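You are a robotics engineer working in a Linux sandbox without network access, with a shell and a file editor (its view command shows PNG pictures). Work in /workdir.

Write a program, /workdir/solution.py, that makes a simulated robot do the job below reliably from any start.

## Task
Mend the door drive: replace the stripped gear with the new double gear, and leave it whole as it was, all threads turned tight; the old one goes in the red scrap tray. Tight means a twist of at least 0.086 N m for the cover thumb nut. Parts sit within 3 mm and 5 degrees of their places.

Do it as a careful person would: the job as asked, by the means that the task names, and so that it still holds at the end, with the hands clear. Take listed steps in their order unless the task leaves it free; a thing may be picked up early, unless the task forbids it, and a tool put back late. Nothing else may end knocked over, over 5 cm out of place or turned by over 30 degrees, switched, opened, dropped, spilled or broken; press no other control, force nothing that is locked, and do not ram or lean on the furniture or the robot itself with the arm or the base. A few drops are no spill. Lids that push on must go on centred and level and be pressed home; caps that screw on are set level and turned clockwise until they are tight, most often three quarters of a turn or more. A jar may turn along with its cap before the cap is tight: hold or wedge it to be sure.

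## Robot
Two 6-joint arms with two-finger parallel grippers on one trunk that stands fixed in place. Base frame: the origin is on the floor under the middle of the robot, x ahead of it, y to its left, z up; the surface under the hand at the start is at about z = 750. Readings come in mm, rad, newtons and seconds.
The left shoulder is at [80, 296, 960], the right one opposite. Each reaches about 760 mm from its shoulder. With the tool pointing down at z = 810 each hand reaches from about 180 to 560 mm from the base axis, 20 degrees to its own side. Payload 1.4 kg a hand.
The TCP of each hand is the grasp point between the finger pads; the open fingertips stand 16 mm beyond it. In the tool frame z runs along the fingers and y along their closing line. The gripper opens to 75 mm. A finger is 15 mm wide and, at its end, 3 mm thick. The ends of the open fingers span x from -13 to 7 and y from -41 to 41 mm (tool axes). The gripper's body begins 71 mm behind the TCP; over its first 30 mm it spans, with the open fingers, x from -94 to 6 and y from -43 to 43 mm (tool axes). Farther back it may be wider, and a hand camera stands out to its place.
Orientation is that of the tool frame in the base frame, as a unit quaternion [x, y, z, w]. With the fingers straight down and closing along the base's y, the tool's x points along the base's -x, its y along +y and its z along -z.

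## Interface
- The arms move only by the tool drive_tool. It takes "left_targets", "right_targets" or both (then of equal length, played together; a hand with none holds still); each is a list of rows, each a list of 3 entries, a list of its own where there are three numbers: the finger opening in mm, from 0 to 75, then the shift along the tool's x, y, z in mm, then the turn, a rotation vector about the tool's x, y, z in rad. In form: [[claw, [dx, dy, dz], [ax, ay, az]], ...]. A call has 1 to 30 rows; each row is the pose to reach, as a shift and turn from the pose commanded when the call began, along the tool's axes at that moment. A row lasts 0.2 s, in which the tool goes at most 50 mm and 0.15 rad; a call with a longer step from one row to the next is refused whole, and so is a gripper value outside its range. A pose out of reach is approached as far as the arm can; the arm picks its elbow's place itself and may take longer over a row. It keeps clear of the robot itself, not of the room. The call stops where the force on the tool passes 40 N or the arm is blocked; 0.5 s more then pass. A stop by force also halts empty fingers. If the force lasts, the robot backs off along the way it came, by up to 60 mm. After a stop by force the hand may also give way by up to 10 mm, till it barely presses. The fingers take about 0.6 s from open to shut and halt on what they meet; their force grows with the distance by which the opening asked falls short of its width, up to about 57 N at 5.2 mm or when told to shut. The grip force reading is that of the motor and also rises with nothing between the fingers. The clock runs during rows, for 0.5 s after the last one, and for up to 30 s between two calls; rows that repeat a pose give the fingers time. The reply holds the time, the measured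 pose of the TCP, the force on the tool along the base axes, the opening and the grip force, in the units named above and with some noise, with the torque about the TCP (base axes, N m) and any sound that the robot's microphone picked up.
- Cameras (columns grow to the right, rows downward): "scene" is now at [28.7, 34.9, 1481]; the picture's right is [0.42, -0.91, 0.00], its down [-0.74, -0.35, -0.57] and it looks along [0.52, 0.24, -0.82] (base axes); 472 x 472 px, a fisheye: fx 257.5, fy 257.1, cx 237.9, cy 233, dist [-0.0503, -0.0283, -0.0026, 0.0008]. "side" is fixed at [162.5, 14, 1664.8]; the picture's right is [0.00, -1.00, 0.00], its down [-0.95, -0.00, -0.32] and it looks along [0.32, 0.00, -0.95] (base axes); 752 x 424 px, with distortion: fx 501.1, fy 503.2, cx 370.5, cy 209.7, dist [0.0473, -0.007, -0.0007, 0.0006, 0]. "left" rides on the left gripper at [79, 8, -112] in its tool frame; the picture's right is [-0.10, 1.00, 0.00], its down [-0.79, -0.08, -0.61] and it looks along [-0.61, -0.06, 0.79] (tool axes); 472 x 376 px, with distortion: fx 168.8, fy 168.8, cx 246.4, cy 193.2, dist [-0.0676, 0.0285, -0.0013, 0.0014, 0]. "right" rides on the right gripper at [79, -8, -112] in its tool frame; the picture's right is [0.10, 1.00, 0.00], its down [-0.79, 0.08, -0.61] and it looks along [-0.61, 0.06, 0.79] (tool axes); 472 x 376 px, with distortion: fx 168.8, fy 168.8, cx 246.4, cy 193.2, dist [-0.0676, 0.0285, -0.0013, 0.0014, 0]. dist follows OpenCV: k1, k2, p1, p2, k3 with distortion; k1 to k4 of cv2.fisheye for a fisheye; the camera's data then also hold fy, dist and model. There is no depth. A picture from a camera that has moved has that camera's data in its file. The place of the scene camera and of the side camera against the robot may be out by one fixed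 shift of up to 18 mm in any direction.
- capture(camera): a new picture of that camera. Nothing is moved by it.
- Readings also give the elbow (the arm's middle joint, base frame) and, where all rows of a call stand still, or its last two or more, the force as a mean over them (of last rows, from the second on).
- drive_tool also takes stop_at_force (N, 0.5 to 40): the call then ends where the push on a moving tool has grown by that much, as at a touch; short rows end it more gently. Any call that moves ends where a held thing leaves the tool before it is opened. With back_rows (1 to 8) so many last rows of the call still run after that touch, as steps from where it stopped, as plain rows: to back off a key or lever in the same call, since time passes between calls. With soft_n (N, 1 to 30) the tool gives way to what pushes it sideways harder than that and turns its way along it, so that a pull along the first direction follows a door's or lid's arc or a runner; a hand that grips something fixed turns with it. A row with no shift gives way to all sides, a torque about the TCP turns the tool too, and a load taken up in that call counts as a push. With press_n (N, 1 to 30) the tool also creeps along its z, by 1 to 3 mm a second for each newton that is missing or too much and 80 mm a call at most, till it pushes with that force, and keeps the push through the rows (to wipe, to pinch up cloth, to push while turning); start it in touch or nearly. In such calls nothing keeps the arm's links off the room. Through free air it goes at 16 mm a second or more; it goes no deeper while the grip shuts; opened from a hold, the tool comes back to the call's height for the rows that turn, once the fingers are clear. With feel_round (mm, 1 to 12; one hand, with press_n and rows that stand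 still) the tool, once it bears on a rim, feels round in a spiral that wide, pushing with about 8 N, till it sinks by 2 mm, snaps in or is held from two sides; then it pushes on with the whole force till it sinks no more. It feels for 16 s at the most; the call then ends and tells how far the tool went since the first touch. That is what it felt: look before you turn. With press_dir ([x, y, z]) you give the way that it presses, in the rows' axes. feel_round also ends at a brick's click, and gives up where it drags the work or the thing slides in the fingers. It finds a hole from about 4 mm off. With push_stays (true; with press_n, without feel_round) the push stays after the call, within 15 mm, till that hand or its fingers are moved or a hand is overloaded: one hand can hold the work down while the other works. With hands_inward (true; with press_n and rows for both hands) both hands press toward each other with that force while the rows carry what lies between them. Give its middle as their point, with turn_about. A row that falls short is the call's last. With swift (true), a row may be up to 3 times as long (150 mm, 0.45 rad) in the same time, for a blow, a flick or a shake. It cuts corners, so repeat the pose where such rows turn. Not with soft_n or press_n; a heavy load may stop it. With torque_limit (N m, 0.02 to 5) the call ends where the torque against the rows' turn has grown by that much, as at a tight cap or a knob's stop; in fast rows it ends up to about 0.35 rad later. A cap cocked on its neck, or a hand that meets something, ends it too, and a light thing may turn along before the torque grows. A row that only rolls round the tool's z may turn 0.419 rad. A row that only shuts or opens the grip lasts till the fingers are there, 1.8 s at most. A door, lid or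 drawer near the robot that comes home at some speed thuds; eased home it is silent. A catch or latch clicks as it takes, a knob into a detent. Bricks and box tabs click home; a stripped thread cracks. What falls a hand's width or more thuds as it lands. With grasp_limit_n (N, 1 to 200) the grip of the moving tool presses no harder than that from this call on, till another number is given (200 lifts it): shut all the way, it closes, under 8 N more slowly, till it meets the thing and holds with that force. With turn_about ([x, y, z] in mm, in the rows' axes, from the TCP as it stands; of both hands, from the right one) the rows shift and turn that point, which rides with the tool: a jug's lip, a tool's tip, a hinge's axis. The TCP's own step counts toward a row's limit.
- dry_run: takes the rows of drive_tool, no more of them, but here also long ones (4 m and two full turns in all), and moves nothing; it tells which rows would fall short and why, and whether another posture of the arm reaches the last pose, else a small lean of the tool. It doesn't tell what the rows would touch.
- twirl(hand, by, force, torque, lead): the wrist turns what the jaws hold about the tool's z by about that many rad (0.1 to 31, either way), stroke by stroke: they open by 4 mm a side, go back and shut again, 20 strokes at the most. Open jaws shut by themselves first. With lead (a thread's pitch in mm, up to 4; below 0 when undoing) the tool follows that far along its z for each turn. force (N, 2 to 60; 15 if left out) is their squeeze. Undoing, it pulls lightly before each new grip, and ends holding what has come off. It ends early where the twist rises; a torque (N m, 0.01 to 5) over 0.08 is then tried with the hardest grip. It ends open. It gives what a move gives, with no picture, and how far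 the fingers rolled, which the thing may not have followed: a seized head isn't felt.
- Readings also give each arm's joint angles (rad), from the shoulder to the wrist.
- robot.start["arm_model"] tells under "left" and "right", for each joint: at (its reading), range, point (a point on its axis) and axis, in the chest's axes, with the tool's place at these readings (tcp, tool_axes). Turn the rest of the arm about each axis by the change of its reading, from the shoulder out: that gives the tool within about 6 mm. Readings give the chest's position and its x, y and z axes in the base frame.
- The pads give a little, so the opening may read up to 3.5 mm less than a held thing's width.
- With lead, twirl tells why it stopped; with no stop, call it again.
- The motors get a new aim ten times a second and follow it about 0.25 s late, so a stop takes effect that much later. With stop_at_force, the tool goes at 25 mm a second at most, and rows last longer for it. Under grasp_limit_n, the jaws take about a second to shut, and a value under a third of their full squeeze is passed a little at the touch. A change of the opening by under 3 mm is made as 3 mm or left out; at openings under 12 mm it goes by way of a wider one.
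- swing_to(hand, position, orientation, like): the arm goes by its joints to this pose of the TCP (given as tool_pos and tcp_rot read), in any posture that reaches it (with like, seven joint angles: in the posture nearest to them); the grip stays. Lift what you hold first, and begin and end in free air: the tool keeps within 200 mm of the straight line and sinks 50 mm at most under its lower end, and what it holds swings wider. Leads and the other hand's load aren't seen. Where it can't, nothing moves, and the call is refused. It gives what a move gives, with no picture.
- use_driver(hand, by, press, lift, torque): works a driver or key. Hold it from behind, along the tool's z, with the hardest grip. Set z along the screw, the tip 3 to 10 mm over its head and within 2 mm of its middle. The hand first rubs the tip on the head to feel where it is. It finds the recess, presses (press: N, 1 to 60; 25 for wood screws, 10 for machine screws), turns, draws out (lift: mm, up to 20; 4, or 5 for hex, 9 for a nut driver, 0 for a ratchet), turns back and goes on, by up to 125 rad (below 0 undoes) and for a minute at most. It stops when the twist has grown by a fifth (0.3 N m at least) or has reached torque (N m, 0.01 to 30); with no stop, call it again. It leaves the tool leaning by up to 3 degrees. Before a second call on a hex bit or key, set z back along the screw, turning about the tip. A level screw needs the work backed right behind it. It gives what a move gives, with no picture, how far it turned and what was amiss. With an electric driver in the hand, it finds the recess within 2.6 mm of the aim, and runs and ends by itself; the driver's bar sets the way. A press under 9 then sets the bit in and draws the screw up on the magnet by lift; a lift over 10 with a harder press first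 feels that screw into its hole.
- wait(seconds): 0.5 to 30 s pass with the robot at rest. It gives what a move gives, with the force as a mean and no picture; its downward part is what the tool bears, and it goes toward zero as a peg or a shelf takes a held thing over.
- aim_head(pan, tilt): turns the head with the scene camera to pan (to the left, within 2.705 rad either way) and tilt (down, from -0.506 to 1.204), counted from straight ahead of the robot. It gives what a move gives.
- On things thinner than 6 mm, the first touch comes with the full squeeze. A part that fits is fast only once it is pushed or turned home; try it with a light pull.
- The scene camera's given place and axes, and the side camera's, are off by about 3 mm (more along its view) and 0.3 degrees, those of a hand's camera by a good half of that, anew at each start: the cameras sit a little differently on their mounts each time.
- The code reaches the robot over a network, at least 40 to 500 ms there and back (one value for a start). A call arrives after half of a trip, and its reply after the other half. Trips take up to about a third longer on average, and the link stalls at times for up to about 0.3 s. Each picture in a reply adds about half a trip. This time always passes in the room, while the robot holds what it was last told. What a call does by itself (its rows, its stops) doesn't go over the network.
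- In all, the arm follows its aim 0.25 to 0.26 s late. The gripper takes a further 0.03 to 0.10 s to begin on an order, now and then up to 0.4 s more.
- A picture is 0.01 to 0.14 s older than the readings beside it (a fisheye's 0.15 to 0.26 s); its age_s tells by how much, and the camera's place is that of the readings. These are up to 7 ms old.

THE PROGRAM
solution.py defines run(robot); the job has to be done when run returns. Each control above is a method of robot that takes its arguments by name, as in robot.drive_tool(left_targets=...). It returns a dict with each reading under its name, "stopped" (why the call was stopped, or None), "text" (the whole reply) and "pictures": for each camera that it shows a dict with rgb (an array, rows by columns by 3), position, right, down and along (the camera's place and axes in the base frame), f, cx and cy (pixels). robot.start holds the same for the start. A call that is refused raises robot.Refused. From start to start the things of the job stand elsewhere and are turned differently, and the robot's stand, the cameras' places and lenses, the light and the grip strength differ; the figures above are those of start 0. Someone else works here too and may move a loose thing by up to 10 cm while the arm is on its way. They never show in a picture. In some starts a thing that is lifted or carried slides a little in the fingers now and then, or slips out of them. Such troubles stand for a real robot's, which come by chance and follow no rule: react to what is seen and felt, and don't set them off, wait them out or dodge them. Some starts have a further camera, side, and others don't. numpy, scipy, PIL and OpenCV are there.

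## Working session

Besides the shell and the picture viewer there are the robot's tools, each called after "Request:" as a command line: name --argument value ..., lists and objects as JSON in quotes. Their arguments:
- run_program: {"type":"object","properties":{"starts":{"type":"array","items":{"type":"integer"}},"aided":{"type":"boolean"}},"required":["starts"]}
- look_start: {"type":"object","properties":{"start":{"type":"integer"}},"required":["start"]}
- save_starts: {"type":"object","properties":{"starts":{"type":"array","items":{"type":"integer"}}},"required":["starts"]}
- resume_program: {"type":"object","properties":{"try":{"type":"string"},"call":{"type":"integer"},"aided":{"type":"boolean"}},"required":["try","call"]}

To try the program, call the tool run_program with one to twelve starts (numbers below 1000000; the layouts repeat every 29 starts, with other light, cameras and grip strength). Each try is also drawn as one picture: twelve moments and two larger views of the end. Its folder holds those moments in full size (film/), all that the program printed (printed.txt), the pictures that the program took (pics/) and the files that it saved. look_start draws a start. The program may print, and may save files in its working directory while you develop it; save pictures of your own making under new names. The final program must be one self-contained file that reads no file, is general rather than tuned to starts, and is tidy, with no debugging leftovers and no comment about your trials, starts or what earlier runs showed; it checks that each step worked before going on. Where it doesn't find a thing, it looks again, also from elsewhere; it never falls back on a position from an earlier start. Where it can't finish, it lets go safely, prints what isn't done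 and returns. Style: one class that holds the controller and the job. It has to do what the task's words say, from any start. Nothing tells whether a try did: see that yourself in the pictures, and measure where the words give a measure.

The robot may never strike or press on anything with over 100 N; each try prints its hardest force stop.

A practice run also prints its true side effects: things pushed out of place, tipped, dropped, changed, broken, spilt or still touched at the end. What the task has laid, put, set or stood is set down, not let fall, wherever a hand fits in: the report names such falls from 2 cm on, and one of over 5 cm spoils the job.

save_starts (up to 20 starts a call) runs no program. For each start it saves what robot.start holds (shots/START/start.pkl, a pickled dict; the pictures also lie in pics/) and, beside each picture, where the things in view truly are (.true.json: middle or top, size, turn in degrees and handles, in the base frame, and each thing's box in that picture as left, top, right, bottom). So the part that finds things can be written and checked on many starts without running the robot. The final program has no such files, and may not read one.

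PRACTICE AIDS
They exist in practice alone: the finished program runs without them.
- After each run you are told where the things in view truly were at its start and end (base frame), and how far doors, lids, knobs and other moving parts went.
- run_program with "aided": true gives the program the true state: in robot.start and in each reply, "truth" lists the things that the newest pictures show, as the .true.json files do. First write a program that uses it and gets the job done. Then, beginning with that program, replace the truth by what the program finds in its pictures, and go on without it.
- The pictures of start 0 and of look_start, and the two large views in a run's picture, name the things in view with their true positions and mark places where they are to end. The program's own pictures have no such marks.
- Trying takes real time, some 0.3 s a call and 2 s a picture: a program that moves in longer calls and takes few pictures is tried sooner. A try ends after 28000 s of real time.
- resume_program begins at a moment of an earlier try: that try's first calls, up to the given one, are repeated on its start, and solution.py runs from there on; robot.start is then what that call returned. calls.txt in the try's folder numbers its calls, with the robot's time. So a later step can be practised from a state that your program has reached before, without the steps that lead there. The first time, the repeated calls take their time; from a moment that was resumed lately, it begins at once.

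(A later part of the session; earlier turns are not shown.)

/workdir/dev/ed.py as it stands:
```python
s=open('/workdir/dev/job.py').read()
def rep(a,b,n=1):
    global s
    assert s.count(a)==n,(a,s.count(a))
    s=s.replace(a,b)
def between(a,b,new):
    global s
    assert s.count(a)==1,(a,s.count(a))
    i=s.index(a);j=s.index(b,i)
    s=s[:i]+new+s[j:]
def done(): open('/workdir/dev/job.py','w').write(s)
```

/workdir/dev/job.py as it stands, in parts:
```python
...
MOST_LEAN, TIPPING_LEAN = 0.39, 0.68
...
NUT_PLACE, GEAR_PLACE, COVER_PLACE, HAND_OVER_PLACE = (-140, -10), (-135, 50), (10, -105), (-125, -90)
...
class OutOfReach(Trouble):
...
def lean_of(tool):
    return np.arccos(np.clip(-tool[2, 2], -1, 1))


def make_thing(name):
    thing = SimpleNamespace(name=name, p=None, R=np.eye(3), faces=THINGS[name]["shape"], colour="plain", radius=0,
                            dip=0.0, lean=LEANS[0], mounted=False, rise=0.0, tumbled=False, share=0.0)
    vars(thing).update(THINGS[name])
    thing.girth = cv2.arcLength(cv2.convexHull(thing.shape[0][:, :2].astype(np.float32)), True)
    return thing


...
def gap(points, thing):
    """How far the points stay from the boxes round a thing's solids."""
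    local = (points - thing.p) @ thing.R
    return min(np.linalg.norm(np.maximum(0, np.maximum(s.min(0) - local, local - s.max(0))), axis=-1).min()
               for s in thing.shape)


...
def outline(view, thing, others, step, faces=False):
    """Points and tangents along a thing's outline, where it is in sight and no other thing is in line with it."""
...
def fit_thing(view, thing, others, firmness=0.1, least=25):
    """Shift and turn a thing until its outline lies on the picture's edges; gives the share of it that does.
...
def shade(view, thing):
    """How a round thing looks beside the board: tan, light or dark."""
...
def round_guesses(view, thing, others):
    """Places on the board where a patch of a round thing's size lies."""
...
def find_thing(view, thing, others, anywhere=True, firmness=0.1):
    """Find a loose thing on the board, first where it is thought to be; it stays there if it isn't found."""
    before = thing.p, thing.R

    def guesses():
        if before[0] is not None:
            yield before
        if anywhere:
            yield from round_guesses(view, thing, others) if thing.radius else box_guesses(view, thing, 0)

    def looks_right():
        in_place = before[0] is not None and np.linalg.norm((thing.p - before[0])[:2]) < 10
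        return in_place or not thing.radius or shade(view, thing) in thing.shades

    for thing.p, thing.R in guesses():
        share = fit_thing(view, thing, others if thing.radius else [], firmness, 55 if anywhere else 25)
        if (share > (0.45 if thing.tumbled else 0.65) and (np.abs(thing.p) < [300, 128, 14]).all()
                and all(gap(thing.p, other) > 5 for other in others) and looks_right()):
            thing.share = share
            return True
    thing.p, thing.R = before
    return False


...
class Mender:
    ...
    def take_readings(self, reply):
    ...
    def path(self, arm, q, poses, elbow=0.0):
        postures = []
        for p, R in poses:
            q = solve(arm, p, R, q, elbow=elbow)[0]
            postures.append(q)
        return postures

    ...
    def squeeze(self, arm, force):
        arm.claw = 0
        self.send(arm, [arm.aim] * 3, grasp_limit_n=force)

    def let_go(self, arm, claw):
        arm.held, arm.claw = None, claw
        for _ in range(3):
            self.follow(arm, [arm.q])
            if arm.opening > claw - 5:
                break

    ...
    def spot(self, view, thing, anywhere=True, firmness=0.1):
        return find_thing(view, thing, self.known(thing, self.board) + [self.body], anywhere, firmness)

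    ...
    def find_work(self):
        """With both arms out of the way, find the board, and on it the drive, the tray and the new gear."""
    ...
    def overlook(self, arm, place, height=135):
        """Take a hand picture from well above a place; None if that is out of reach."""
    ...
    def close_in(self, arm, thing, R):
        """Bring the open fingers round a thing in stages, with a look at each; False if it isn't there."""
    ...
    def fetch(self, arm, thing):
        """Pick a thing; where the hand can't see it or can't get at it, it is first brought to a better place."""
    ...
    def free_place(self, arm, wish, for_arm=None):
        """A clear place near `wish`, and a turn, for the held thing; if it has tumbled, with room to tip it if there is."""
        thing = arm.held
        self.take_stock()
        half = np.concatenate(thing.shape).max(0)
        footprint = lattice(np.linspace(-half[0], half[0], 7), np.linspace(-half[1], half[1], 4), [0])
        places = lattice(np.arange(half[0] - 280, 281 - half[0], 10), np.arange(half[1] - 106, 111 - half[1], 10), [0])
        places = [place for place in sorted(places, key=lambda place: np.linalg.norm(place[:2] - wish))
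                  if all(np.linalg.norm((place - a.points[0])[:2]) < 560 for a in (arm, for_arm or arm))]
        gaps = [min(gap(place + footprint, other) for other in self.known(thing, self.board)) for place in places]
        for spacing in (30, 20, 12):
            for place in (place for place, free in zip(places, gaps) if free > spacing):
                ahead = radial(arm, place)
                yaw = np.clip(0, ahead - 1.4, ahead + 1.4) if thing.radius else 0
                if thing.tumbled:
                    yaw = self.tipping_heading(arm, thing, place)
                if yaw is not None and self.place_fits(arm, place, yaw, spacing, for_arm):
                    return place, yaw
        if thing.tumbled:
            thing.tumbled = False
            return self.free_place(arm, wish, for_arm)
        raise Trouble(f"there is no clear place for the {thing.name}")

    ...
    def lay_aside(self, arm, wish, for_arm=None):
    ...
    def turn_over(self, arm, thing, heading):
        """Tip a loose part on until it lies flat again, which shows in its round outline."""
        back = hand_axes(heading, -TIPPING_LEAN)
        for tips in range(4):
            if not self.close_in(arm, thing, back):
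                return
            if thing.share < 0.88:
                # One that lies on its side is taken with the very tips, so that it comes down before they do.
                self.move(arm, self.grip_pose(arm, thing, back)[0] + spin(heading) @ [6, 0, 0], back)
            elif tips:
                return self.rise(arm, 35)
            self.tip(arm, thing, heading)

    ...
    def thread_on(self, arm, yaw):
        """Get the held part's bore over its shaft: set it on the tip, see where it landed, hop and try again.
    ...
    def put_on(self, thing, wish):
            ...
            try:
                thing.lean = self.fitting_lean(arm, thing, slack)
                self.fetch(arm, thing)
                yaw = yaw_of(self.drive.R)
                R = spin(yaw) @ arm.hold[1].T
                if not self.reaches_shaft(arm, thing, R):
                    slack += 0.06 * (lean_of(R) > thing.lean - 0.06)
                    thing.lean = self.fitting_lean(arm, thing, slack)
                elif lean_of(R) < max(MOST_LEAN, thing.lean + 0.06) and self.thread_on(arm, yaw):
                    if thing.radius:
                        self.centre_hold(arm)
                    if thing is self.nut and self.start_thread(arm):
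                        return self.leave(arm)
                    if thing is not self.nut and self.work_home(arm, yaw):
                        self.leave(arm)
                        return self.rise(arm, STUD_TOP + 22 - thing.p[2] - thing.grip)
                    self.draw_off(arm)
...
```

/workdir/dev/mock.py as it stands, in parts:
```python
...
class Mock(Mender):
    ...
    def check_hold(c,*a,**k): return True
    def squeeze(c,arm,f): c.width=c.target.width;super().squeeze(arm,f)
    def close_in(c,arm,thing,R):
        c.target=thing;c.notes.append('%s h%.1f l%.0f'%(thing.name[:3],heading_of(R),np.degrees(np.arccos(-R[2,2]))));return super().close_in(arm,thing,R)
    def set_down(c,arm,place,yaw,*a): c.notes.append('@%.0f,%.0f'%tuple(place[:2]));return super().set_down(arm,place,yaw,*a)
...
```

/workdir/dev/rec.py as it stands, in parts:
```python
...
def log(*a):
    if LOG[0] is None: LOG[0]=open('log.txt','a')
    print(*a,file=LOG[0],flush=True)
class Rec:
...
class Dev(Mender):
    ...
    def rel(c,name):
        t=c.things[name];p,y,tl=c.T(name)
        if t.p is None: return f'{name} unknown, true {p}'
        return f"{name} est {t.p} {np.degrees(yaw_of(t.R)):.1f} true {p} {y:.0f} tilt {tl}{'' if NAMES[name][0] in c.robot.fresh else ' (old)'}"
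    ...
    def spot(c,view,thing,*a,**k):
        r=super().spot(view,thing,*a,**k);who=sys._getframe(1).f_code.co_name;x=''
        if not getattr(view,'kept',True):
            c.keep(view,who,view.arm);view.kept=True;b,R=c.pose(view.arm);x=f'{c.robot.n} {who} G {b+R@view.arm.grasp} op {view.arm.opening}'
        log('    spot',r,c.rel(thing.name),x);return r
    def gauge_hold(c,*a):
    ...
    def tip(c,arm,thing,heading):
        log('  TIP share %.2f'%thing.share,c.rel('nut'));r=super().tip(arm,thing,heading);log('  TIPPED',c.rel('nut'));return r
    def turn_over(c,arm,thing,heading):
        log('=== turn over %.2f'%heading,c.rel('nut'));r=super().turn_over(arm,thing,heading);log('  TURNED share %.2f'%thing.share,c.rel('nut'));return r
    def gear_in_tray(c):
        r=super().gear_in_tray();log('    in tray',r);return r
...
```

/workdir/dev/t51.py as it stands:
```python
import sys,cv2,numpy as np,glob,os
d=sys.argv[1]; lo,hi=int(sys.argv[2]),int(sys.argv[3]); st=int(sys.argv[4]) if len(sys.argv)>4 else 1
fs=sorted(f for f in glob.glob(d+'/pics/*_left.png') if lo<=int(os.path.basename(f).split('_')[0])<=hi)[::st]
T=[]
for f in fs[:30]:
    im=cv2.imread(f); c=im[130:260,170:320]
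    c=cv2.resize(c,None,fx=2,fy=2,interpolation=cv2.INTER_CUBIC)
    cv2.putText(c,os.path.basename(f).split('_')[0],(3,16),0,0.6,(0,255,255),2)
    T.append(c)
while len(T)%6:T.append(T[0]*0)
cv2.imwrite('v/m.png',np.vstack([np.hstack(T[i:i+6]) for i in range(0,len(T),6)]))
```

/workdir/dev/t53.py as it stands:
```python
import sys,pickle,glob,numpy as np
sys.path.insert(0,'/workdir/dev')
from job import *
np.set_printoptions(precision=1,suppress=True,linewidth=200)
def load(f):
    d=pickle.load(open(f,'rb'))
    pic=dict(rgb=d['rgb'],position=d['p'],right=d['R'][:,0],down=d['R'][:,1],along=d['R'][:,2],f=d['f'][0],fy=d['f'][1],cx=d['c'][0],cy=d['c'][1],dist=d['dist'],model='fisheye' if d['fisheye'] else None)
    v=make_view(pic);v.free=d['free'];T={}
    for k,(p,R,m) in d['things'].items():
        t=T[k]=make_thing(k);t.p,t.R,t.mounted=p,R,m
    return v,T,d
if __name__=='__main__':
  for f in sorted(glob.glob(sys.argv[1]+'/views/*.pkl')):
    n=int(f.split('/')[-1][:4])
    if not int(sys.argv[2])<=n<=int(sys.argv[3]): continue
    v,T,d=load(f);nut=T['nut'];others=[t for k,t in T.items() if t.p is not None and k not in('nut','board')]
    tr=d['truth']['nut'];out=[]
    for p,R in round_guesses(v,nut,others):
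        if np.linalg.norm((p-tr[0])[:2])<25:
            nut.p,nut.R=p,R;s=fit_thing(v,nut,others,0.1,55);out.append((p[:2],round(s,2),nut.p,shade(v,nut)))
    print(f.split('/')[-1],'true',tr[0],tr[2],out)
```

Request:
resume_program --try "030_start264" --call 126 --aided true

```text
start 264: the program crashed; ended at 433 s after 84 calls; force stops 0; side effects: none; picture: runs/033_start264/film.png
truly, at the start (base frame, mm): double gear middle [433.0, 180.0, 770.0], turned -63.0 degrees; drive cover middle [465.0, 40.0, 808.0], turned -90.0 degrees; cover thumb nut middle [465.0, 40.0, 831.0], turned -90.0 degrees; red scrap tray top [497.0, -165.0, 762.0], turned -90.0 degrees; door drive middle [465.0, 40.0, 796.0], turned -90.0 degrees; drive board middle [435.0, 40.0, 754.0], turned -90.0 degrees; scrap tray middle [497.0, -165.0, 767.0], turned -90.0 degrees; drive leaflet middle [690.0, 20.0, 886.0], turned -90.0 degrees
truly, at the end (base frame, mm): double gear middle [433.0, 180.0, 770.0], turned -63.0 degrees; drive cover middle [450.0, 47.0, 808.0], turned -89.0 degrees; red scrap tray top [497.0, -165.0, 762.0], turned -90.0 degrees; door drive middle [449.0, 47.0, 796.0], turned -89.0 degrees; drive board middle [435.0, 40.0, 754.0], turned -90.0 degrees; scrap tray middle [497.0, -165.0, 767.0], turned -90.0 degrees; lamp tester middle [634.0, 520.0, 764.0], turned -90.0 degrees; polish tin lid middle [700.0, 405.0, 766.0], turned -90.0 degrees; polish tin middle [700.0, 405.0, 759.0], turned -90.0 degrees; battery lid middle [627.0, 543.0, 773.0], turned to -0.0 degrees (shut 0.0, open 115.0); drive leaflet middle [690.0, 20.0, 886.0], turned -90.0 degrees
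truly, parts that move: battery lid turns from 0 (shut) to 115 (open) degrees: -0 at the start, -0 to -0 on the way, -0 at the end; bit case lid turns from 0 (shut) to 125 (open) degrees: -0 at the start, -0 to -0 on the way, -0 at the end; tweezer leg turns from 0 (shut) to 2 (open) degrees: -0 at the start, -0 to -0 on the way, -0 at the end
Traceback (most recent call last):
  File "solution.py", line 14, in run
    c.fetch(a,n);h=c.lay_aside(a,NUT_PLACE,a);print(c.rel('nut'))
    ~~~~~~~^^^^^
  File "/workdir/dev/job.py", line 994, in fetch
    self.pick(arm, thing)
    ~~~~~~~~~^^^^^^^^^^^^
  File "/workdir/dev/rec.py", line 82, in pick
    def pick(c,arm,thing,*a,**k): c.target=thing.name;return super().pick(arm,thing,*a,**k)
                                                             ~~~~~~~~~~~~^^^^^^^^^^^^^^^^^^
  File "/workdir/dev/job.py", line 989, in pick
    raise Trouble(f"the {thing.name} could not be gripped")
job.Trouble: the nut could not be gripped
```

```bash
cd /workdir; cut -c1-190 runs/033_start264/log.txt | head -40
```

```text
   TEXT 127 heard: thud
    spot True tray est [205.   65.7  -0. ] -1.3 true [205.  62.   0.] 0 tilt 0 
    spot True new gear est [-139.8   -0.3   -0. ] -0.0 true [-140.    -2.    -0.5] 27 tilt 0 
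133 281s overlook G [-83.   17.6 135. ] h -0.06 surp [-14.5   0.2  -4. ] sh 0.96 0.96  op 38.4 | nut unknown, true [-152.    48.     2.5] | D [-3.7 13.1] 0.6 [-7. 14.] 1.0
134 281s run G [-83.   17.1 135.1] h -0.06 surp [-0.  -0.5  0.1] sh 0.95 0.92  op 38.4 | nut unknown, true [-152.    48.     2.5] | D [-3.7 13.1] 0.7 [-7. 14.] 1.0
    spot True nut est [-152.9   46.7   -0. ] 1.4 true [-152.    48.     2.5] -66 tilt 90 
136 287s close_in G [-150.7   45.5   40.6] h 0.91 surp [ 3.  -3.3  0.8] sh 0.85 0.92  op 38.4 | nut est [-152.9   46.7   -0. ] 1.4 true [-152.    48.     2.5] -66 tilt 90 | D [-3.9 13.1] 1.0
    spot True nut est [-151.1   48.6   -2.3] 1.4 true [-152.    48.     2.5] -66 tilt 90 
    spot True nut est [-148.5   51.2   -5.2] 1.4 true [-152.    48.     2.5] -66 tilt 90 138 close_in G [-150.8   52.8   22.8] op 38.4
    spot True nut est [-145.    52.    -5.8] 1.4 true [-152.    48.     2.5] -66 tilt 90 140 close_in G [-147.7   56.3    9.7] op 38.4
    spot True nut est [-144.1   51.5   -5.9] 1.4 true [-152.    48.     2.5] -66 tilt 90 142 close_in G [-146.    54.7    7.4] op 38.4
    spot True nut est [-144.2   51.9   -6. ] 1.4 true [-152.    48.     2.5] -66 tilt 90 144 close_in G [-143.8   54.     7.6] op 38.4
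150 307s close_in G [-140.6   53.4   36.1] h 2.29 surp [ 3.3 -3.1 -0.2] sh 0.99 0.97  op 37.9 | nut est [-144.2   51.9   -6. ] 1.4 true [-153.    48.     2.5] -52 tilt 90 | D [-4.1 13.1] 1.1
    spot True nut est [-155.4   49.9   -6.2] 1.4 true [-153.    48.     2.5] -52 tilt 90 
    spot True nut est [-155.    51.2   -6.3] 1.4 true [-153.    48.     2.5] -52 tilt 90 152 close_in G [-155.1   52.9   18.1] op 37.9
    spot True nut est [-153.9   50.9   -6.4] 1.4 true [-153.    48.     2.5] -52 tilt 90 154 close_in G [-153.4   54.9    8.4] op 37.9
    spot True nut est [-153.3   50.8   -6.5] 1.4 true [-153.    48.     2.5] -52 tilt 90 156 close_in G [-152.4   53.9    7.7] op 37.9
    spot True nut est [-152.8   50.5   -6.5] 1.4 true [-153.    48.     2.5] -52 tilt 90 158 close_in G [-152.2   53.9    7. ] op 37.9
164 327s close_in G [-156.7   51.8   30.1] h 0.93 surp [-2.8  0.9 -0.1] sh 0.84 0.75  op 37.7 | nut est [-152.8   50.5   -6.5] 1.4 true [-154.    48.     2.5] -51 tilt 90 | D [-4.1 13.1] 1.2
    spot True nut est [-149.2   50.    -5.8] 1.4 true [-154.    48.     2.5] -51 tilt 90 
    spot True nut est [-146.7   52.7   -8.6] 1.4 true [-154.    48.     2.5] -51 tilt 90 166 close_in G [-150.5   52.1   16.8] op 37.7
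    spot True nut est [-145.3   53.    -8.3] 1.4 true [-154.    48.     2.5] -51 tilt 90 168 close_in G [-147.3   57.8    7.2] op 37.7
    spot True nut est [-145.3   53.3   -8.6] 1.4 true [-154.    48.     2.5] -51 tilt 90 170 close_in G [-146.3   57.7    7.2] op 37.7
    spot True nut est [-145.2   53.1   -8.6] 1.4 true [-154.    48.     2.5] -51 tilt 90 172 close_in G [-146.2   57.6    7.1] op 37.7
    spot True nut est [-203.1 -123.1    0. ] 1.4 true [-155.    46.     2.5] -64 tilt 90 
181 359s overlook G [-205.4 -119.1   99.1] h 0.13 surp [ 1.2  2.9 -0.6] sh 0.91 0.90  op 37.9 | nut est [-203.1 -123.1    0. ] 1.4 true [-155.    46.     2.5] -64 tilt 90 | D [-4.3 13.4] 1.1
    spot True nut est [-212.7 -119.2   -0.4] 1.4 true [-155.    46.     2.5] -64 tilt 90 
184 367s close_in G [-213.7 -120.8   32.4] h 2.48 surp [-0.3 -1.9 -1.2] sh 0.68 0.48  op 37.9 | nut est [-212.7 -119.2   -0.4] 1.4 true [-155.    46.     2.5] -64 tilt 90 | D [-4.4 13.5] 1.1
    spot False nut est [-212.7 -119.2   -0.4] 1.4 true [-155.    46.     2.5] -64 tilt 90 
    spot True nut est [-203.4 -123.1    0. ] 1.4 true [-155.    46.     2.5] -64 tilt 90 
189 385s overlook G [-207.  -122.6   98.6] h 0.13 surp [-1.7 -0.3 -1.9] sh 0.92 0.92  op 37.9 | nut est [-203.4 -123.1    0. ] 1.4 true [-155.    46.     2.5] -64 tilt 90 | D [-4.3 13.5] 1.1
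    spot True nut est [-213.8 -119.8   -0.5] 1.4 true [-155.    46.     2.5] -64 tilt 90 
192 394s close_in G [-214.6 -119.7   33.8] h 2.47 surp [ 0.1  0.1 -0.1] sh 0.69 0.46  op 37.9 | nut est [-213.8 -119.8   -0.5] 1.4 true [-155.    46.     2.5] -64 tilt 90 | D [-4.3 13.6] 1.1
    spot True nut est [-201.2 -125.2   -0.7] 1.4 true [-155.    46.     2.5] -64 tilt 90 
    spot True nut est [-197.2 -127.2   -0.9] 1.4 true [-155.    46.     2.5] -64 tilt 90 194 close_in G [-202.1 -124.3   18.4] op 37.9
    spot False nut est [-197.2 -127.2   -0.9] 1.4 true [-155.    46.     2.5] -64 tilt 90 196 close_in G [-197.5 -126.3    6.7] op 37.9
201 409s close_in G [-202.8 -126.4   31.9] h 0.93 surp [-3.9  2.1 -0.8] sh 0.90 0.85  op 37.9 | nut est [-197.2 -127.2   -0.9] 1.4 true [-155.    46.     2.5] -64 tilt 90 | D [-4.3 13.6] 1.1
    spot False nut est [-197.2 -127.2   -0.9] 1.4 true [-155.    46.     2.5] -64 tilt 90 
    spot True nut est [-203.  -123.1    0. ] 1.4 true [-155.    46.     2.5] -64 tilt 90 
205 425s overlook G [-206.1 -122.6   99.5] h 0.13 surp [-1.1 -0.2 -0.6] sh 0.92 0.90  op 37.9 | nut est [-203.  -123.1    0. ] 1.4 true [-155.    46.     2.5] -64 tilt 90 | D [-4.3 13.6] 1.2
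```

```bash
cd /workdir; python dev/t51.py runs/033_start264 160 232
```

```text
(no output)
```

View /workdir/v/m.png

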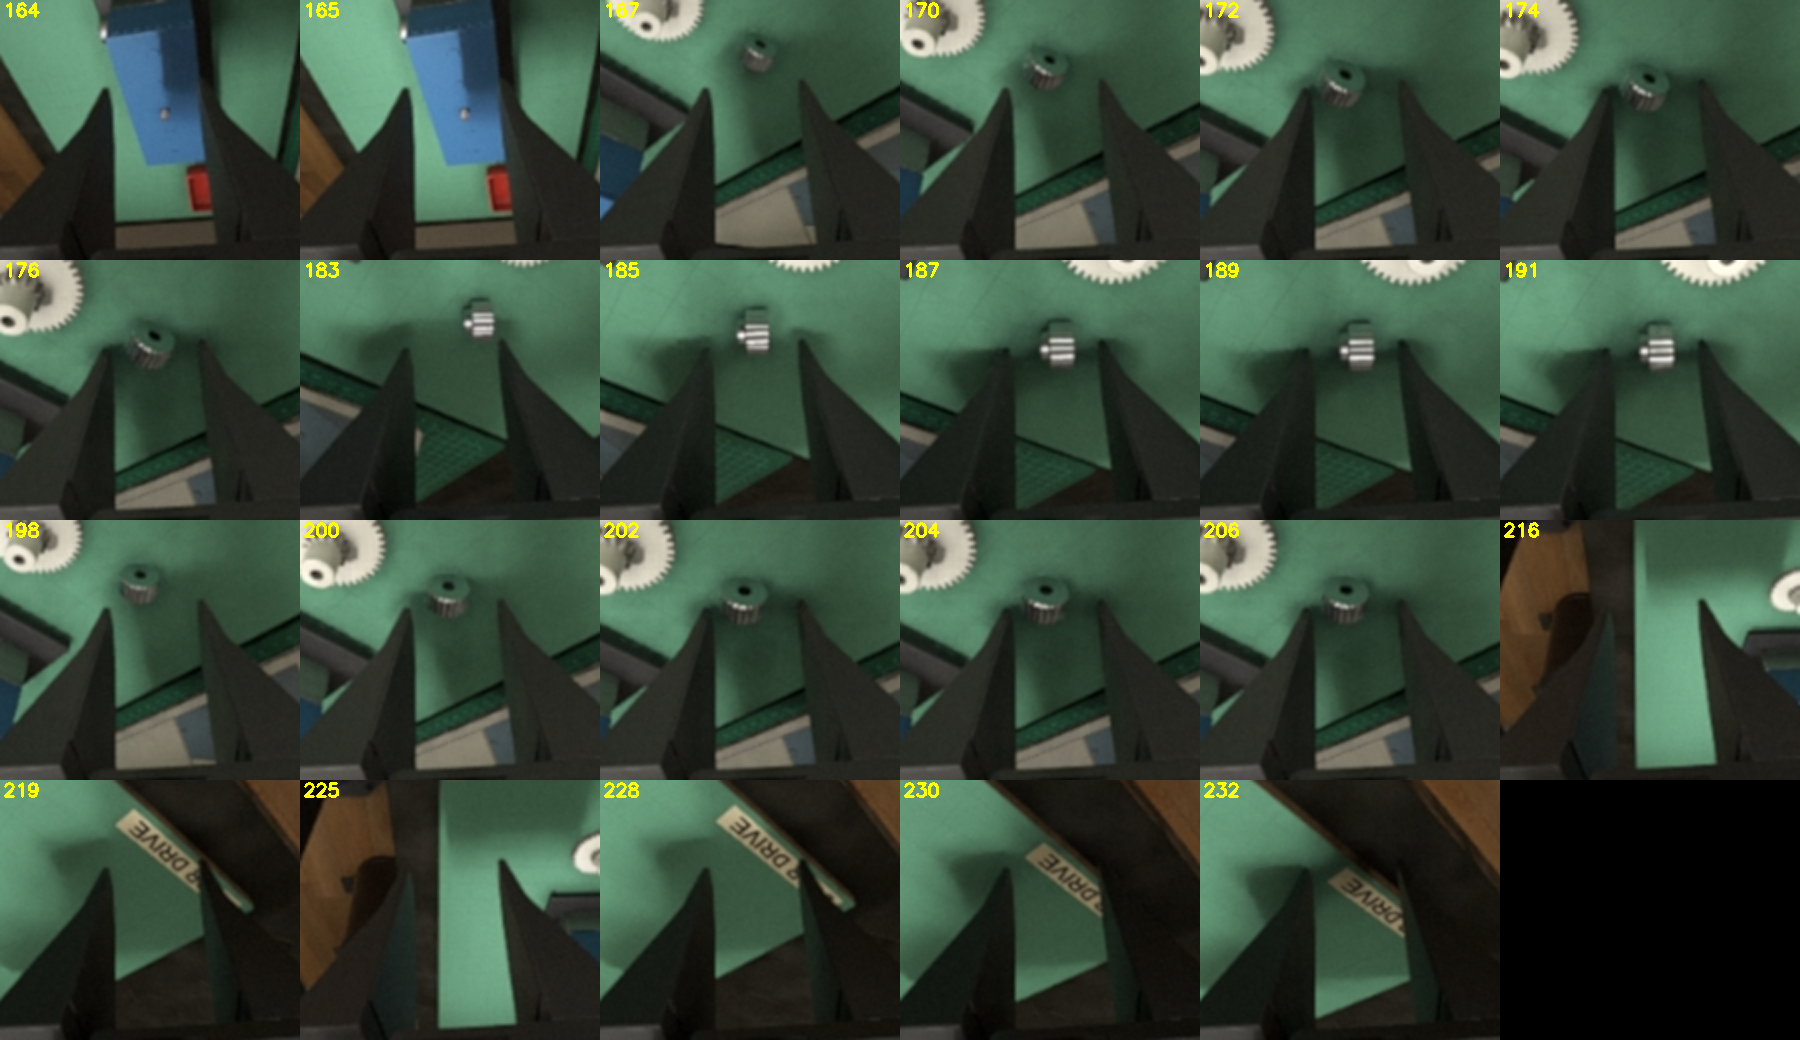

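```bash
cd /workdir/dev; cat > t56.py <<'E'
from t53 import *
for run,lo,hi in (('033_start264',133,176),('032_start264',134,171),('032_start264',186,192),('032_start264',205,205)):
  for f in sorted(glob.glob('/workdir/runs/'+run+'/views/*.pkl')):
    n=int(f.split('/')[-1][:4])
    if not lo<=n<=hi: continue
    v,T,d=load(f);nut=T['nut'];others=[t for k,t in T.items() if t.p is not None and k not in('nut','board')]
    tr=d['truth']['nut'];out=[]
    for p,R in list(round_guesses(v,nut,others)):
        if np.linalg.norm((p-tr[0])[:2])<25:
            for firm in (0.1,1e6):
                nut.p,nut.R=p,R;s=fit_thing(v,nut,others,firm,55);out.append('%.2f %s'%(s,nut.p-tr[0]*[1,1,0]))
            break
    print(f.split('/')[-1][:-4],tr[2],*out,sep=' | ')
E
python t56.py
cat > t57.py <<'E'
from t53 import *
import random
fs=glob.glob('/workdir/runs/02[69]*/views/*head.pkl')+glob.glob('/workdir/runs/02[69]*/views/*overlook.pkl')+glob.glob('/workdir/runs/02[69]*/views/*lay_aside.pkl')
random.seed(1);random.shuffle(fs);N=0
for f in fs[:260]:
    v,T,d=load(f);nut=T['nut'];others=[t for k,t in T.items() if t.p is not None and k not in('nut','board')];N+=1
    tr=d['truth']['nut'][0]
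    for p,R in list(round_guesses(v,nut,others)):
        if np.linalg.norm((p-tr)[:2])<30: continue
        nut.p,nut.R=p,R;s=fit_thing(v,nut,others,1e6,55)
        if s>0.45 and (np.abs(nut.p)<[300,128,14]).all() and all(gap(nut.p,o)>5 for o in others) and shade(v,nut) in nut.shades:
            print(f[14:].replace('/views',''),'%.2f'%s,nut.p[:2],end=' ; ')
print(N)
E
timeout 400 python t57.py | fold -w 220 | head -30
```

```text
0133_overlook | 90 | 0.67 [-1.  -1.1 -0. ] | 0.67 [-1.  -1.1 -0. ]
0134_run | 90 | 0.67 [-0.9 -1.3 -0. ] | 0.67 [-0.9 -1.3 -0. ]
0136_close_in | 90 | 0.68 [ 1.   0.6 -2.3] | 0.63 [-0.5 -0.8 -0. ]
0138_close_in | 90 | 0.57 [ 1.2  0.9 -2. ] | 0.57 [-0.2 -0.5 -0. ]
0140_close_in | 90 | 0.47 [ 6.8  2.  -3.7] | 0.33 [ 6.7 -0.2 -0. ]
0142_close_in | 90 | 0.70 [ 5.3  1.  -2.6] | 0.60 [ 3.2 -0.8 -0. ]
0144_close_in | 90 | 0.57 [ 4.8  0.8 -2.2] | 0.57 [ 3.3 -1.3 -0. ]
0150_close_in | 90 | 0.65 [ 0.5 -1.8 -0.5] | 0.65 [ 0.7 -2.2 -0. ]
0152_close_in | 90 | 0.66 [ 0.5 -0.9 -0.7] | 0.67 [ 0.9 -1.3 -0. ]
0154_close_in | 90 | 0.61 [ 1.4 -0.9 -1.4] | 0.67 [ 2.1 -1.9 -0. ]
0156_close_in | 90 | 0.69 [ 2.8 -1.6 -0.2] | 0.67 [ 2.9 -1.8 -0. ]
0158_close_in | 90 | 0.74 [ 3.1 -2.1 -0.5] | 0.74 [ 3.4 -2.5 -0. ]
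0164_close_in | 90 | 0.66 [ 1.3 -1.3 -0.7] | 0.63 [ 0.9 -1.8 -0. ]
0166_close_in | 90 | 0.62 [ 3.6  1.2 -3.7] | 0.55 [ 0.8 -1.5 -0. ]
0168_close_in | 90 | 0.71 [ 4.6  0.8 -3. ] | 0.64 [ 2.2 -1.6 -0. ]
0170_close_in | 90 | 0.70 [ 4.9  1.3 -3.6] | 0.67 [ 2.2 -1.6 -0. ]
0172_close_in | 90 | 0.70 [ 5.1  1.5 -3.8] | 0.64 [ 2.2 -1.5 -0. ]
0134_overlook | 180 | 1.00 [ 1.9 -1.1  0. ] | 1.00 [ 1.9 -1.1  0. ]
0136_head | 180 | 1.00 [ 2.1 -4.9  0. ] | 1.00 [ 2.1 -4.9  0. ]
0139_overlook | 180 | 1.00 [-0.8 -1.8 -0. ] | 1.00 [-0.8 -1.8 -0. ]
0141_close_in | 180 | 1.00 [ 0.  -4.8  1. ] | 1.00 [ 0.4 -4.2  0. ]
0143_close_in | 180 | 1.00 [ 2.5 -4.4  0.2] | 1.00 [ 2.6 -4.2  0. ]
0145_close_in | 180 | 1.00 [ 3.3 -5.4  0.6] | 1.00 [ 3.6 -4.9  0. ]
0147_close_in | 180 | 1.00 [ 3.3 -5.4  0.6] | 1.00 [ 3.6 -4.9  0. ]
0149_close_in | 180 | 1.00 [ 3.4 -4.5 -0.2] | 1.00 [ 3.4 -4.7 -0. ]
0152_grasp | 180 | 0.00 [ 1.7 -5.5  1.9] | 0.00 [ 2.7 -4.   0. ]
0153_head | 180 | 0.45 [ 3.3 -2.1 -0. ] | 0.45 [ 3.3 -2.1 -0. ]
0155_lay_aside | 176 | 0.30 [18.3 -2.9  0.1] | 0.30 [18.4 -2.9  0. ]
0162_lay_aside | 180 | 1.00 [-2.8 -0.8 -0.8] | 1.00 [-3.4 -0.7 -0. ]
0165_close_in | 180 | 1.00 [-1.  -0.4  3.2] | 1.00 [-0.7 -0.3  0. ]
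0167_close_in | 180 | 1.00 [-1.1 -0.1  2.6] | 1.00 [-0.8 -0.1  0. ]
0169_close_in | 180 | 1.00 [ 0.3 -0.3  2.8] | 0.97 [ 0.7 -0.4  0. ]
0171_close_in | 180 | 1.00 [ 1.1 -0.7  3. ] | 0.90 [ 1.5 -0.8  0. ]
0186_tip | 90 | 0.64 [-1.3  0.1 -4.5] | 0.55 [-1.7  0.3 -0. ]
0188_tip | 90 | 0.77 [-1.5 -0.3 -3.1] | 0.70 [-1.9 -0.3 -0. ]
0190_tip | 90 | 0.77 [-1.5 -0.6 -4.4] | 0.59 [-2.1 -0.6 -0. ]
0192_tip | 90 | 0.65 [-3.3 -1.5 -2.3] | 0.66 [-3.5 -1.6 -0. ]
0205_run | 90 | 0.63 [-3.4  4.4 -4. ] | 0.60 [ 2.   0.5 -0. ]
029_start221/0147_lay_aside.pkl 0.49 [-206.2 -102.6] ; 029_start243/0429_head.pkl 0.55 [-209.1 -121.8] ; 029_start227/0159_head.pkl 0.52 [-208.3 -122.3] ; 029_start226/0456_head.pkl 0.57 [-207.1 -121.1] ; 029_start221/01
58_head.pkl 0.55 [-208.7 -122.2] ; 029_start221/0158_head.pkl 0.53 [120.4 100.1] ; 029_start226/0097_head.pkl 0.52 [-207.3 -122. ] ; 029_start226/0097_head.pkl 0.58 [128.5 107.5] ; 029_start218/0148_head.pkl 0.49 [-210.4
 -121.7] ; 029_start243/0117_head.pkl 0.55 [-209.6 -122.6] ; 029_start218/0127_head.pkl 0.52 [-210.2 -121.9] ; 029_start218/0411_head.pkl 0.46 [-212.3 -121.8] ; 029_start215/0540_head.pkl 0.52 [-208.6 -122. ] ; 029_start
209/0173_lay_aside.pkl 0.49 [-218.2 -112.2] ; 029_start221/0097_head.pkl 0.49 [-209.5 -122.1] ; 029_start221/0427_head.pkl 0.46 [-209.2 -122.4] ; 029_start243/0137_head.pkl 0.57 [-208.9 -122.1] ; 029_start224/0422_head.p
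kl 0.52 [-213.6 -122. ] ; 029_start221/0138_head.pkl 0.52 [-208.5 -122. ] ; 029_start218/0168_head.pkl 0.49 [-210.2 -121.9] ; 029_start226/0117_head.pkl 0.52 [-207.1 -121.8] ; 029_start224/0093_head.pkl 0.46 [-217.1 -122
.2] ; 029_start226/0482_head.pkl 0.57 [-207.6 -120.7] ; 029_start226/0138_head.pkl 0.52 [-206.9 -121.5] ; 029_start228/0411_head.pkl 0.57 [-210.7 -120.5] ; 029_start214/0425_head.pkl 0.57 [-208.5 -121.1] ; 029_start227/0
118_head.pkl 0.52 [-209.  -122.4] ; 029_start218/0107_head.pkl 0.46 [-209.8 -122.7] ; 029_start218/0107_head.pkl 0.55 [134.9 101.3] ; 029_start225/0135_head.pkl 0.52 [-203.4 -122.1] ; 029_start225/0135_head.pkl 0.52 [-27
3.7 -122.6] ; 029_start214/0004_head.pkl 0.55 [186.8 110.8] ; 029_start209/0145_head.pkl 0.49 [-210.4 -122.8] ; 029_start214/0093_head.pkl 0.46 [143.2  16.2] ; 029_start214/0093_head.pkl 0.55 [-208.9 -121.3] ; 029_start2
14/0093_head.pkl 0.61 [129.5 101.2] ; 029_start214/0093_head.pkl 0.46 [142.4  63.6] ; 029_start214/0093_head.pkl 0.55 [131.8  94.7] ; 029_start224/0113_head.pkl 0.46 [-215.  -122.3] ; 029_start209/0484_head.pkl 0.49 [-20
9.8 -122.2] ; 029_start215/0116_head.pkl 0.52 [-208.  -122.7] ; 029_start205/0097_head.pkl 0.63 [111.3  40. ] ; 029_start205/0097_head.pkl 0.47 [114.9  25.1] ; 029_start214/0449_head.pkl 0.57 [-208.3 -120.7] ; 029_start2
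27/0004_head.pkl 0.50 [217.7  72.9] ; 029_start209/0103_head.pkl 0.46 [146.3  29.5] ; 029_start209/0103_head.pkl 0.46 [-210. -123.] ; 029_start209/0103_head.pkl 0.58 [131.  102.2] ; 029_start209/0103_head.pkl 0.50 [133.4
  97.5] ; 029_start215/0093_head.pkl 0.55 [-208.3 -121.8] ; 029_start215/0093_head.pkl 0.74 [128.2  98.9] ; 029_start215/0566_head.pkl 0.57 [-209.2 -121.5] ; 029_start228/0134_head.pkl 0.55 [-211.6 -120.9] ; 029_start243
/0156_head.pkl 0.55 [-209.6 -122. ] ; 029_start224/0118_head.pkl 0.52 [-214.8 -122.3] ; 029_start224/0118_head.pkl 0.53 [ -56.4 -105.3] ; 029_start224/0118_head.pkl 0.50 [ 75.9 -60.8] ; 029_start224/0118_head.pkl 0.47 [ 
 77.  -100.6] ; 029_start225/0422_head.pkl 0.55 [-272.2 -121.7] ; 029_start225/0422_head.pkl 0.55 [-205.2 -122.3] ; 029_start209/0165_head.pkl 0.46 [-210.4 -123.1] ; 029_start209/0165_head.pkl 0.61 [112.2 101.1] ; 029_st
art227/0418_head.pkl 0.49 [-208.4 -121.6] ; 029_start221/0118_head.pkl 0.52 [-209.4 -122.1] ; 029_start224/0134_head.pkl 0.46 [-212.4 -122.8] ; 029_start224/0134_head.pkl 0.47 [-76.6 -46.2] ; 029_start224/0134_head.pkl 0
.50 [ 138.5 -106. ] ; 029_start228/0113_head.pkl 0.55 [-210.4 -120.5] ; 029_start221/0451_head.pkl 0.46 [-208.4 -122.5] ; 029_start225/0398_head.pkl 0.52 [-204.8 -122.8] ; 029_start225/0398_head.pkl 0.52 [-273.4 -122.2] 
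; 029_start214/0139_head.pkl 0.55 [-208.8 -121.7] ; 029_start224/0178_head.pkl 0.46 [-215.5 -123.3] ; 029_start218/0004_head.pkl 0.50 [218.8  83.3] ; 029_start215/0137_head.pkl 0.60 [-208.7 -121.7] ; 029_start227/0395_he
ad.pkl 0.49 [-208.6 -121.9] ; 029_start214/0159_head.pkl 0.55 [-209.1 -121.6] ; 029_start214/0159_head.pkl 0.61 [127.3  87.6] ; 029_start226/0140_lay_aside.pkl 0.49 [-216.3  -99.6] ; 029_start226/0147_lay_aside.pkl 0.52 
[-216.  -101.3] ; 029_start227/0093_head.pkl 0.49 [145.6 106.4] ; 029_start227/0093_head.pkl 0.52 [-209.  -122.2] ; 029_start214/0118_head.pkl 0.55 [-208.3 -121.4] ; 029_start225/0155_head.pkl 0.52 [-205.7 -122.8] ; 029_
start225/0155_head.pkl 0.52 [-274.1 -123. ] ; 029_start225/0155_head.pkl 0.57 [ 61.  107.8] ; 029_start227/0139_head.pkl 0.52 [-208.7 -122. ] ; 029_start214/0148_lay_aside.pkl 0.46 [-211.3 -102.2] ; 029_start224/0156_hea
d.pkl 0.46 [-215.9 -122.7] ; 029_start209/0124_head.pkl 0.49 [-211.  -122.5] ; 029_start209/0509_head.pkl 0.52 [-209.7 -122. ] ; 029_start228/0386_head.pkl 0.57 [-210.1 -120. ] ; 029_start228/0386_head.pkl 0.57 [-210.3 -
120. ] ; 029_start228/0154_head.pkl 0.55 [-210.7 -120.8] ; 029_start228/0093_head.pkl 0.57 [-210.9 -120.5] ; 029_start228/0093_head.pkl 0.47 [147.8 -11.1] ; 029_start205/0169_head.pkl 0.55 [111.1  77.8] ; 029_start225/01
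14_head.pkl 0.46 [-205.2 -123.5] ; 029_start225/0114_head.pkl 0.52 [-273.6 -123. ] ; 029_start225/0114_head.pkl 0.50 [95.4 93.4] ; 029_start224/0004_head.pkl 0.47 [194.2  44.1] ; 029_start215/0157_head.pkl 0.55 [-208.1 -
122.1] ; 029_start228/0004_head.pkl 0.53 [189.6  45.2] ; 029_start218/0383_head.pkl 0.52 [-211.2 -121.6] ; 029_start225/0089_head.pkl 0.49 [-204.9 -122.2] ; 029_start225/0089_head.pkl 0.55 [-273.8 -122.6] ; 029_start209/
0499_head.pkl 0.47 [220.5 -52.9] ; 029_start209/0499_head.pkl 0.46 [284.8  43.4] ; 029_start209/0499_head.pkl 0.55 [-209.3 -121.7] ; 029_start243/0455_head.pkl 0.52 [-207.9 -121.8] ; 029_start224/0446_head.pkl 0.52 [-212
.9 -122.3] ; 029_start226/0158_head.pkl 0.52 [-207.2 -121.7] ; 029_start243/0095_head.pkl 0.52 [145.1  12.4] ; 029_start243/0095_head.pkl 0.57 [-209.7 -122.2] ; 029_start243/0095_head.pkl 0.61 [130.6 101. ] ; 029_start24
3/0095_head.pkl 0.46 [144.7  59.6] ; 208
```

```bash
cd /workdir/dev; cat > t58.py <<'E'
from t53 import *
out=[]
for run in sorted(glob.glob('/workdir/runs/02[1369]*')):
  fs=sorted(glob.glob(run+'/views/*close_in.pkl'));last=-9
  for f in fs:
    n=int(f.split('/')[-1][:4]);first=n-last>3;last=n
    if not first or n<200: continue
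    v,T,d=load(f);nut=T['nut']
    if nut.p is None or nut.mounted or not T['cover'].mounted or d.get('arm')!='left' or abs(d['opening']-38)>3: continue
    others=[t for k,t in T.items() if t.p is not None and k not in('nut','board')]
    out.append((round(fit_thing(v,nut,others,1e6,55),2),run[-12:],n))
out.sort();print(len(out),out[:12])
E
timeout 500 python t58.py
```

```text
36 [(0, '/021_start11', 242), (0.9, '/021_start75', 274), (0.9, '029_start227', 255), (0.95, '/021_start49', 286), (0.98, '/023_start88', 253), (1.0, '/021_start14', 265), (1.0, '/021_start15', 273), (1.0, '/021_start23', 262), (1.0, '/021_start24', 247), (1.0, '/021_start25', 256), (1.0, '/021_start61', 280), (1.0, '/021_start74', 287)]
```

```bash
cd /workdir/dev; cat > /tmp/e.py <<'E'
from ed import *
rep("tumbled=False, share=0.0)","tumbled=False, on_side=False)",1)
between("""        share = fit_thing(view, thing, others if thing.radius else [], firmness, 55""","""    thing.p, thing.R = before
    return False""","""        if thing.tumbled and anywhere:
            # On its side, the nut shows but a part of a round outline; so would the label near the board's edge.
            thing.on_side = not view.fisheye and abs(thing.p[1]) < 95 and fit_thing(view, thing, others, 1e6, 55) < 0.83
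        if thing.on_side:
            thing.p = thing.p * [1, 1, 0]
            fits = fit_thing(view, thing, others, 1e6) > 0.45
        else:
            fits = fit_thing(view, thing, others if thing.radius else [], firmness, 55 if anywhere else 25) > 0.65
        if (fits and (np.abs(thing.p) < [300, 128, 14]).all() and all(gap(thing.p, other) > 5 for other in others)
                and looks_right()):
            return True
""")
rep("""            thing.tumbled = False
            return self.free_place""","""            thing.tumbled = thing.on_side = False
            return self.free_place""",1)
rep("""        \"\"\"Tip a loose part on until it lies flat again, which shows in its round outline.\"\"\"""","""        \"\"\"Tip a loose part on until it lies flat again.\"\"\"""",1)
rep("""            if thing.share < 0.88:
                # One that lies on its side is taken with the very tips, so that it comes down before they do.
""","""            if thing.on_side:
                # It is taken with the very tips, so that it comes down before they do.
""",1)
rep("""                elif lean_of(R) < max(MOST_LEAN, thing.lean + 0.06) and self.thread_on(arm, yaw):""",
"""                elif not thing.on_side and lean_of(R) < max(MOST_LEAN, thing.lean + 0.06) and self.thread_on(arm, yaw):""",1)
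done()
s=open('/workdir/dev/rec.py').read()
s=s.replace("'  TIP share %.2f'%thing.share","'  TIP side',thing.on_side").replace("'  TURNED share %.2f'%thing.share","'  TURNED side',thing.on_side")
s=s.replace("log('    spot',r,c.rel(thing.name),x)","log('    spot',r,'SIDE'*int(thing.on_side),c.rel(thing.name),x)")
s=s.replace("""    def gear_in_tray(c):""","""    def squeeze(c,arm,f):
        super().squeeze(arm,f);log('    squeezed',arm.opening)
    def gear_in_tray(c):""")
open('/workdir/dev/rec.py','w').write(s)
E
PYTHONPATH=. python /tmp/e.py; sed -n '/^def find_thing/,/^# ----/p' job.py
cat > ../solution.py <<'E'
import sys,pickle
sys.path.insert(0,'/workdir/dev')
from rec import *
def run(robot):
    real=robot.start
    r=Rec(robot,126);r.start=pickle.load(open('/workdir/shots/264/start.pkl','rb'))
    c=Dev(r);c.target='nut';c.take_readings(real)
    for a in (c.left,c.right): a.aim=a.q
    a=c.left;c.let_go(a,38)
    c.find_work();c.turns=6.0
    n=c.nut;n.mounted=False;n.p=None;n.tumbled=True
    c.spot(c.overlook(a,c.drive.p-[60,0,0]),n)
    c.fetch(a,n);h=c.lay_aside(a,NUT_PLACE,a);print(c.rel('nut'))
    c.turn_over(a,n,h);print(c.rel('nut'))
    c.turn_over(a,n,h);print(c.rel('nut'))
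E
```

```text
def find_thing(view, thing, others, anywhere=True, firmness=0.1):
    """Find a loose thing on the board, first where it is thought to be; it stays there if it isn't found."""
    before = thing.p, thing.R

    def guesses():
        if before[0] is not None:
            yield before
        if anywhere:
            yield from round_guesses(view, thing, others) if thing.radius else box_guesses(view, thing, 0)

    def looks_right():
        in_place = before[0] is not None and np.linalg.norm((thing.p - before[0])[:2]) < 10
        return in_place or not thing.radius or shade(view, thing) in thing.shades

    for thing.p, thing.R in guesses():
        if thing.tumbled and anywhere:
            # On its side, the nut shows but a part of a round outline; so would the label near the board's edge.
            thing.on_side = not view.fisheye and abs(thing.p[1]) < 95 and fit_thing(view, thing, others, 1e6, 55) < 0.83
        if thing.on_side:
            thing.p = thing.p * [1, 1, 0]
            fits = fit_thing(view, thing, others, 1e6) > 0.45
        else:
            fits = fit_thing(view, thing, others if thing.radius else [], firmness, 55 if anywhere else 25) > 0.65
        if (fits and (np.abs(thing.p) < [300, 128, 14]).all() and all(gap(thing.p, other) > 5 for other in others)
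                and looks_right()):
            return True
    thing.p, thing.R = before
    return False


# ---------------------------------------------------------------- the robot and its job
```

Request:
resume_program --try "030_start264" --call 126 --aided true

```text
start 264: the program crashed; ended at 438 s after 55 calls; force stops 0; side effects: none; picture: runs/034_start264/film.png
truly, at the start (base frame, mm): double gear middle [433.0, 180.0, 770.0], turned -63.0 degrees; drive cover middle [465.0, 40.0, 808.0], turned -90.0 degrees; cover thumb nut middle [465.0, 40.0, 831.0], turned -90.0 degrees; red scrap tray top [497.0, -165.0, 762.0], turned -90.0 degrees; door drive middle [465.0, 40.0, 796.0], turned -90.0 degrees; drive board middle [435.0, 40.0, 754.0], turned -90.0 degrees; scrap tray middle [497.0, -165.0, 767.0], turned -90.0 degrees; drive leaflet middle [690.0, 20.0, 886.0], turned -90.0 degrees
truly, at the end (base frame, mm): double gear middle [432.0, 182.0, 770.0], turned -62.0 degrees; drive cover middle [450.0, 47.0, 808.0], turned -89.0 degrees; cover thumb nut middle [461.0, 209.0, 764.0], turned 126.0 degrees; red scrap tray top [497.0, -165.0, 762.0], turned -90.0 degrees; door drive middle [449.0, 47.0, 796.0], turned -89.0 degrees; drive board middle [435.0, 40.0, 754.0], turned -90.0 degrees; drive leaflet middle [690.0, 20.0, 886.0], turned -90.0 degrees; polish tin lid middle [700.0, 405.0, 766.0], turned -90.0 degrees; polish tin middle [700.0, 405.0, 759.0], turned -90.0 degrees; lamp tester middle [634.0, 520.0, 764.0], turned -90.0 degrees; battery lid middle [627.0, 543.0, 773.0], turned to -0.0 degrees (shut 0.0, open 115.0); scrap tray middle [497.0, -165.0, 767.0], turned -90.0 degrees; craft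 mat middle [800.0, 0.0, 751.0], turned -90.0 degrees; console board middle [610.0, 45.0, 435.0], turned -90.0 degrees
truly, parts that move: battery lid turns from 0 (shut) to 115 (open) degrees: -0 at the start, -0 to -0 on the way, -0 at the end; tester switch slides from 0 (shut) to 12 (open) mm: 0 at the start, 0 to 0 on the way, 0 at the end
Traceback (most recent call last):
  File "solution.py", line 13, in run
    c.fetch(a,n);h=c.lay_aside(a,NUT_PLACE,a);print(c.rel('nut'))
    ~~~~~~~^^^^^
  File "/workdir/dev/job.py", line 1000, in fetch
    self.pick(arm, thing)
    ~~~~~~~~~^^^^^^^^^^^^
  File "/workdir/dev/rec.py", line 84, in pick
    def pick(c,arm,thing,*a,**k): c.target=thing.name;return super().pick(arm,thing,*a,**k)
                                                             ~~~~~~~~~~~~^^^^^^^^^^^^^^^^^^
  File "/workdir/dev/job.py", line 995, in pick
    raise Trouble(f"the {thing.name} could not be gripped")
job.Trouble: the nut could not be gripped
```

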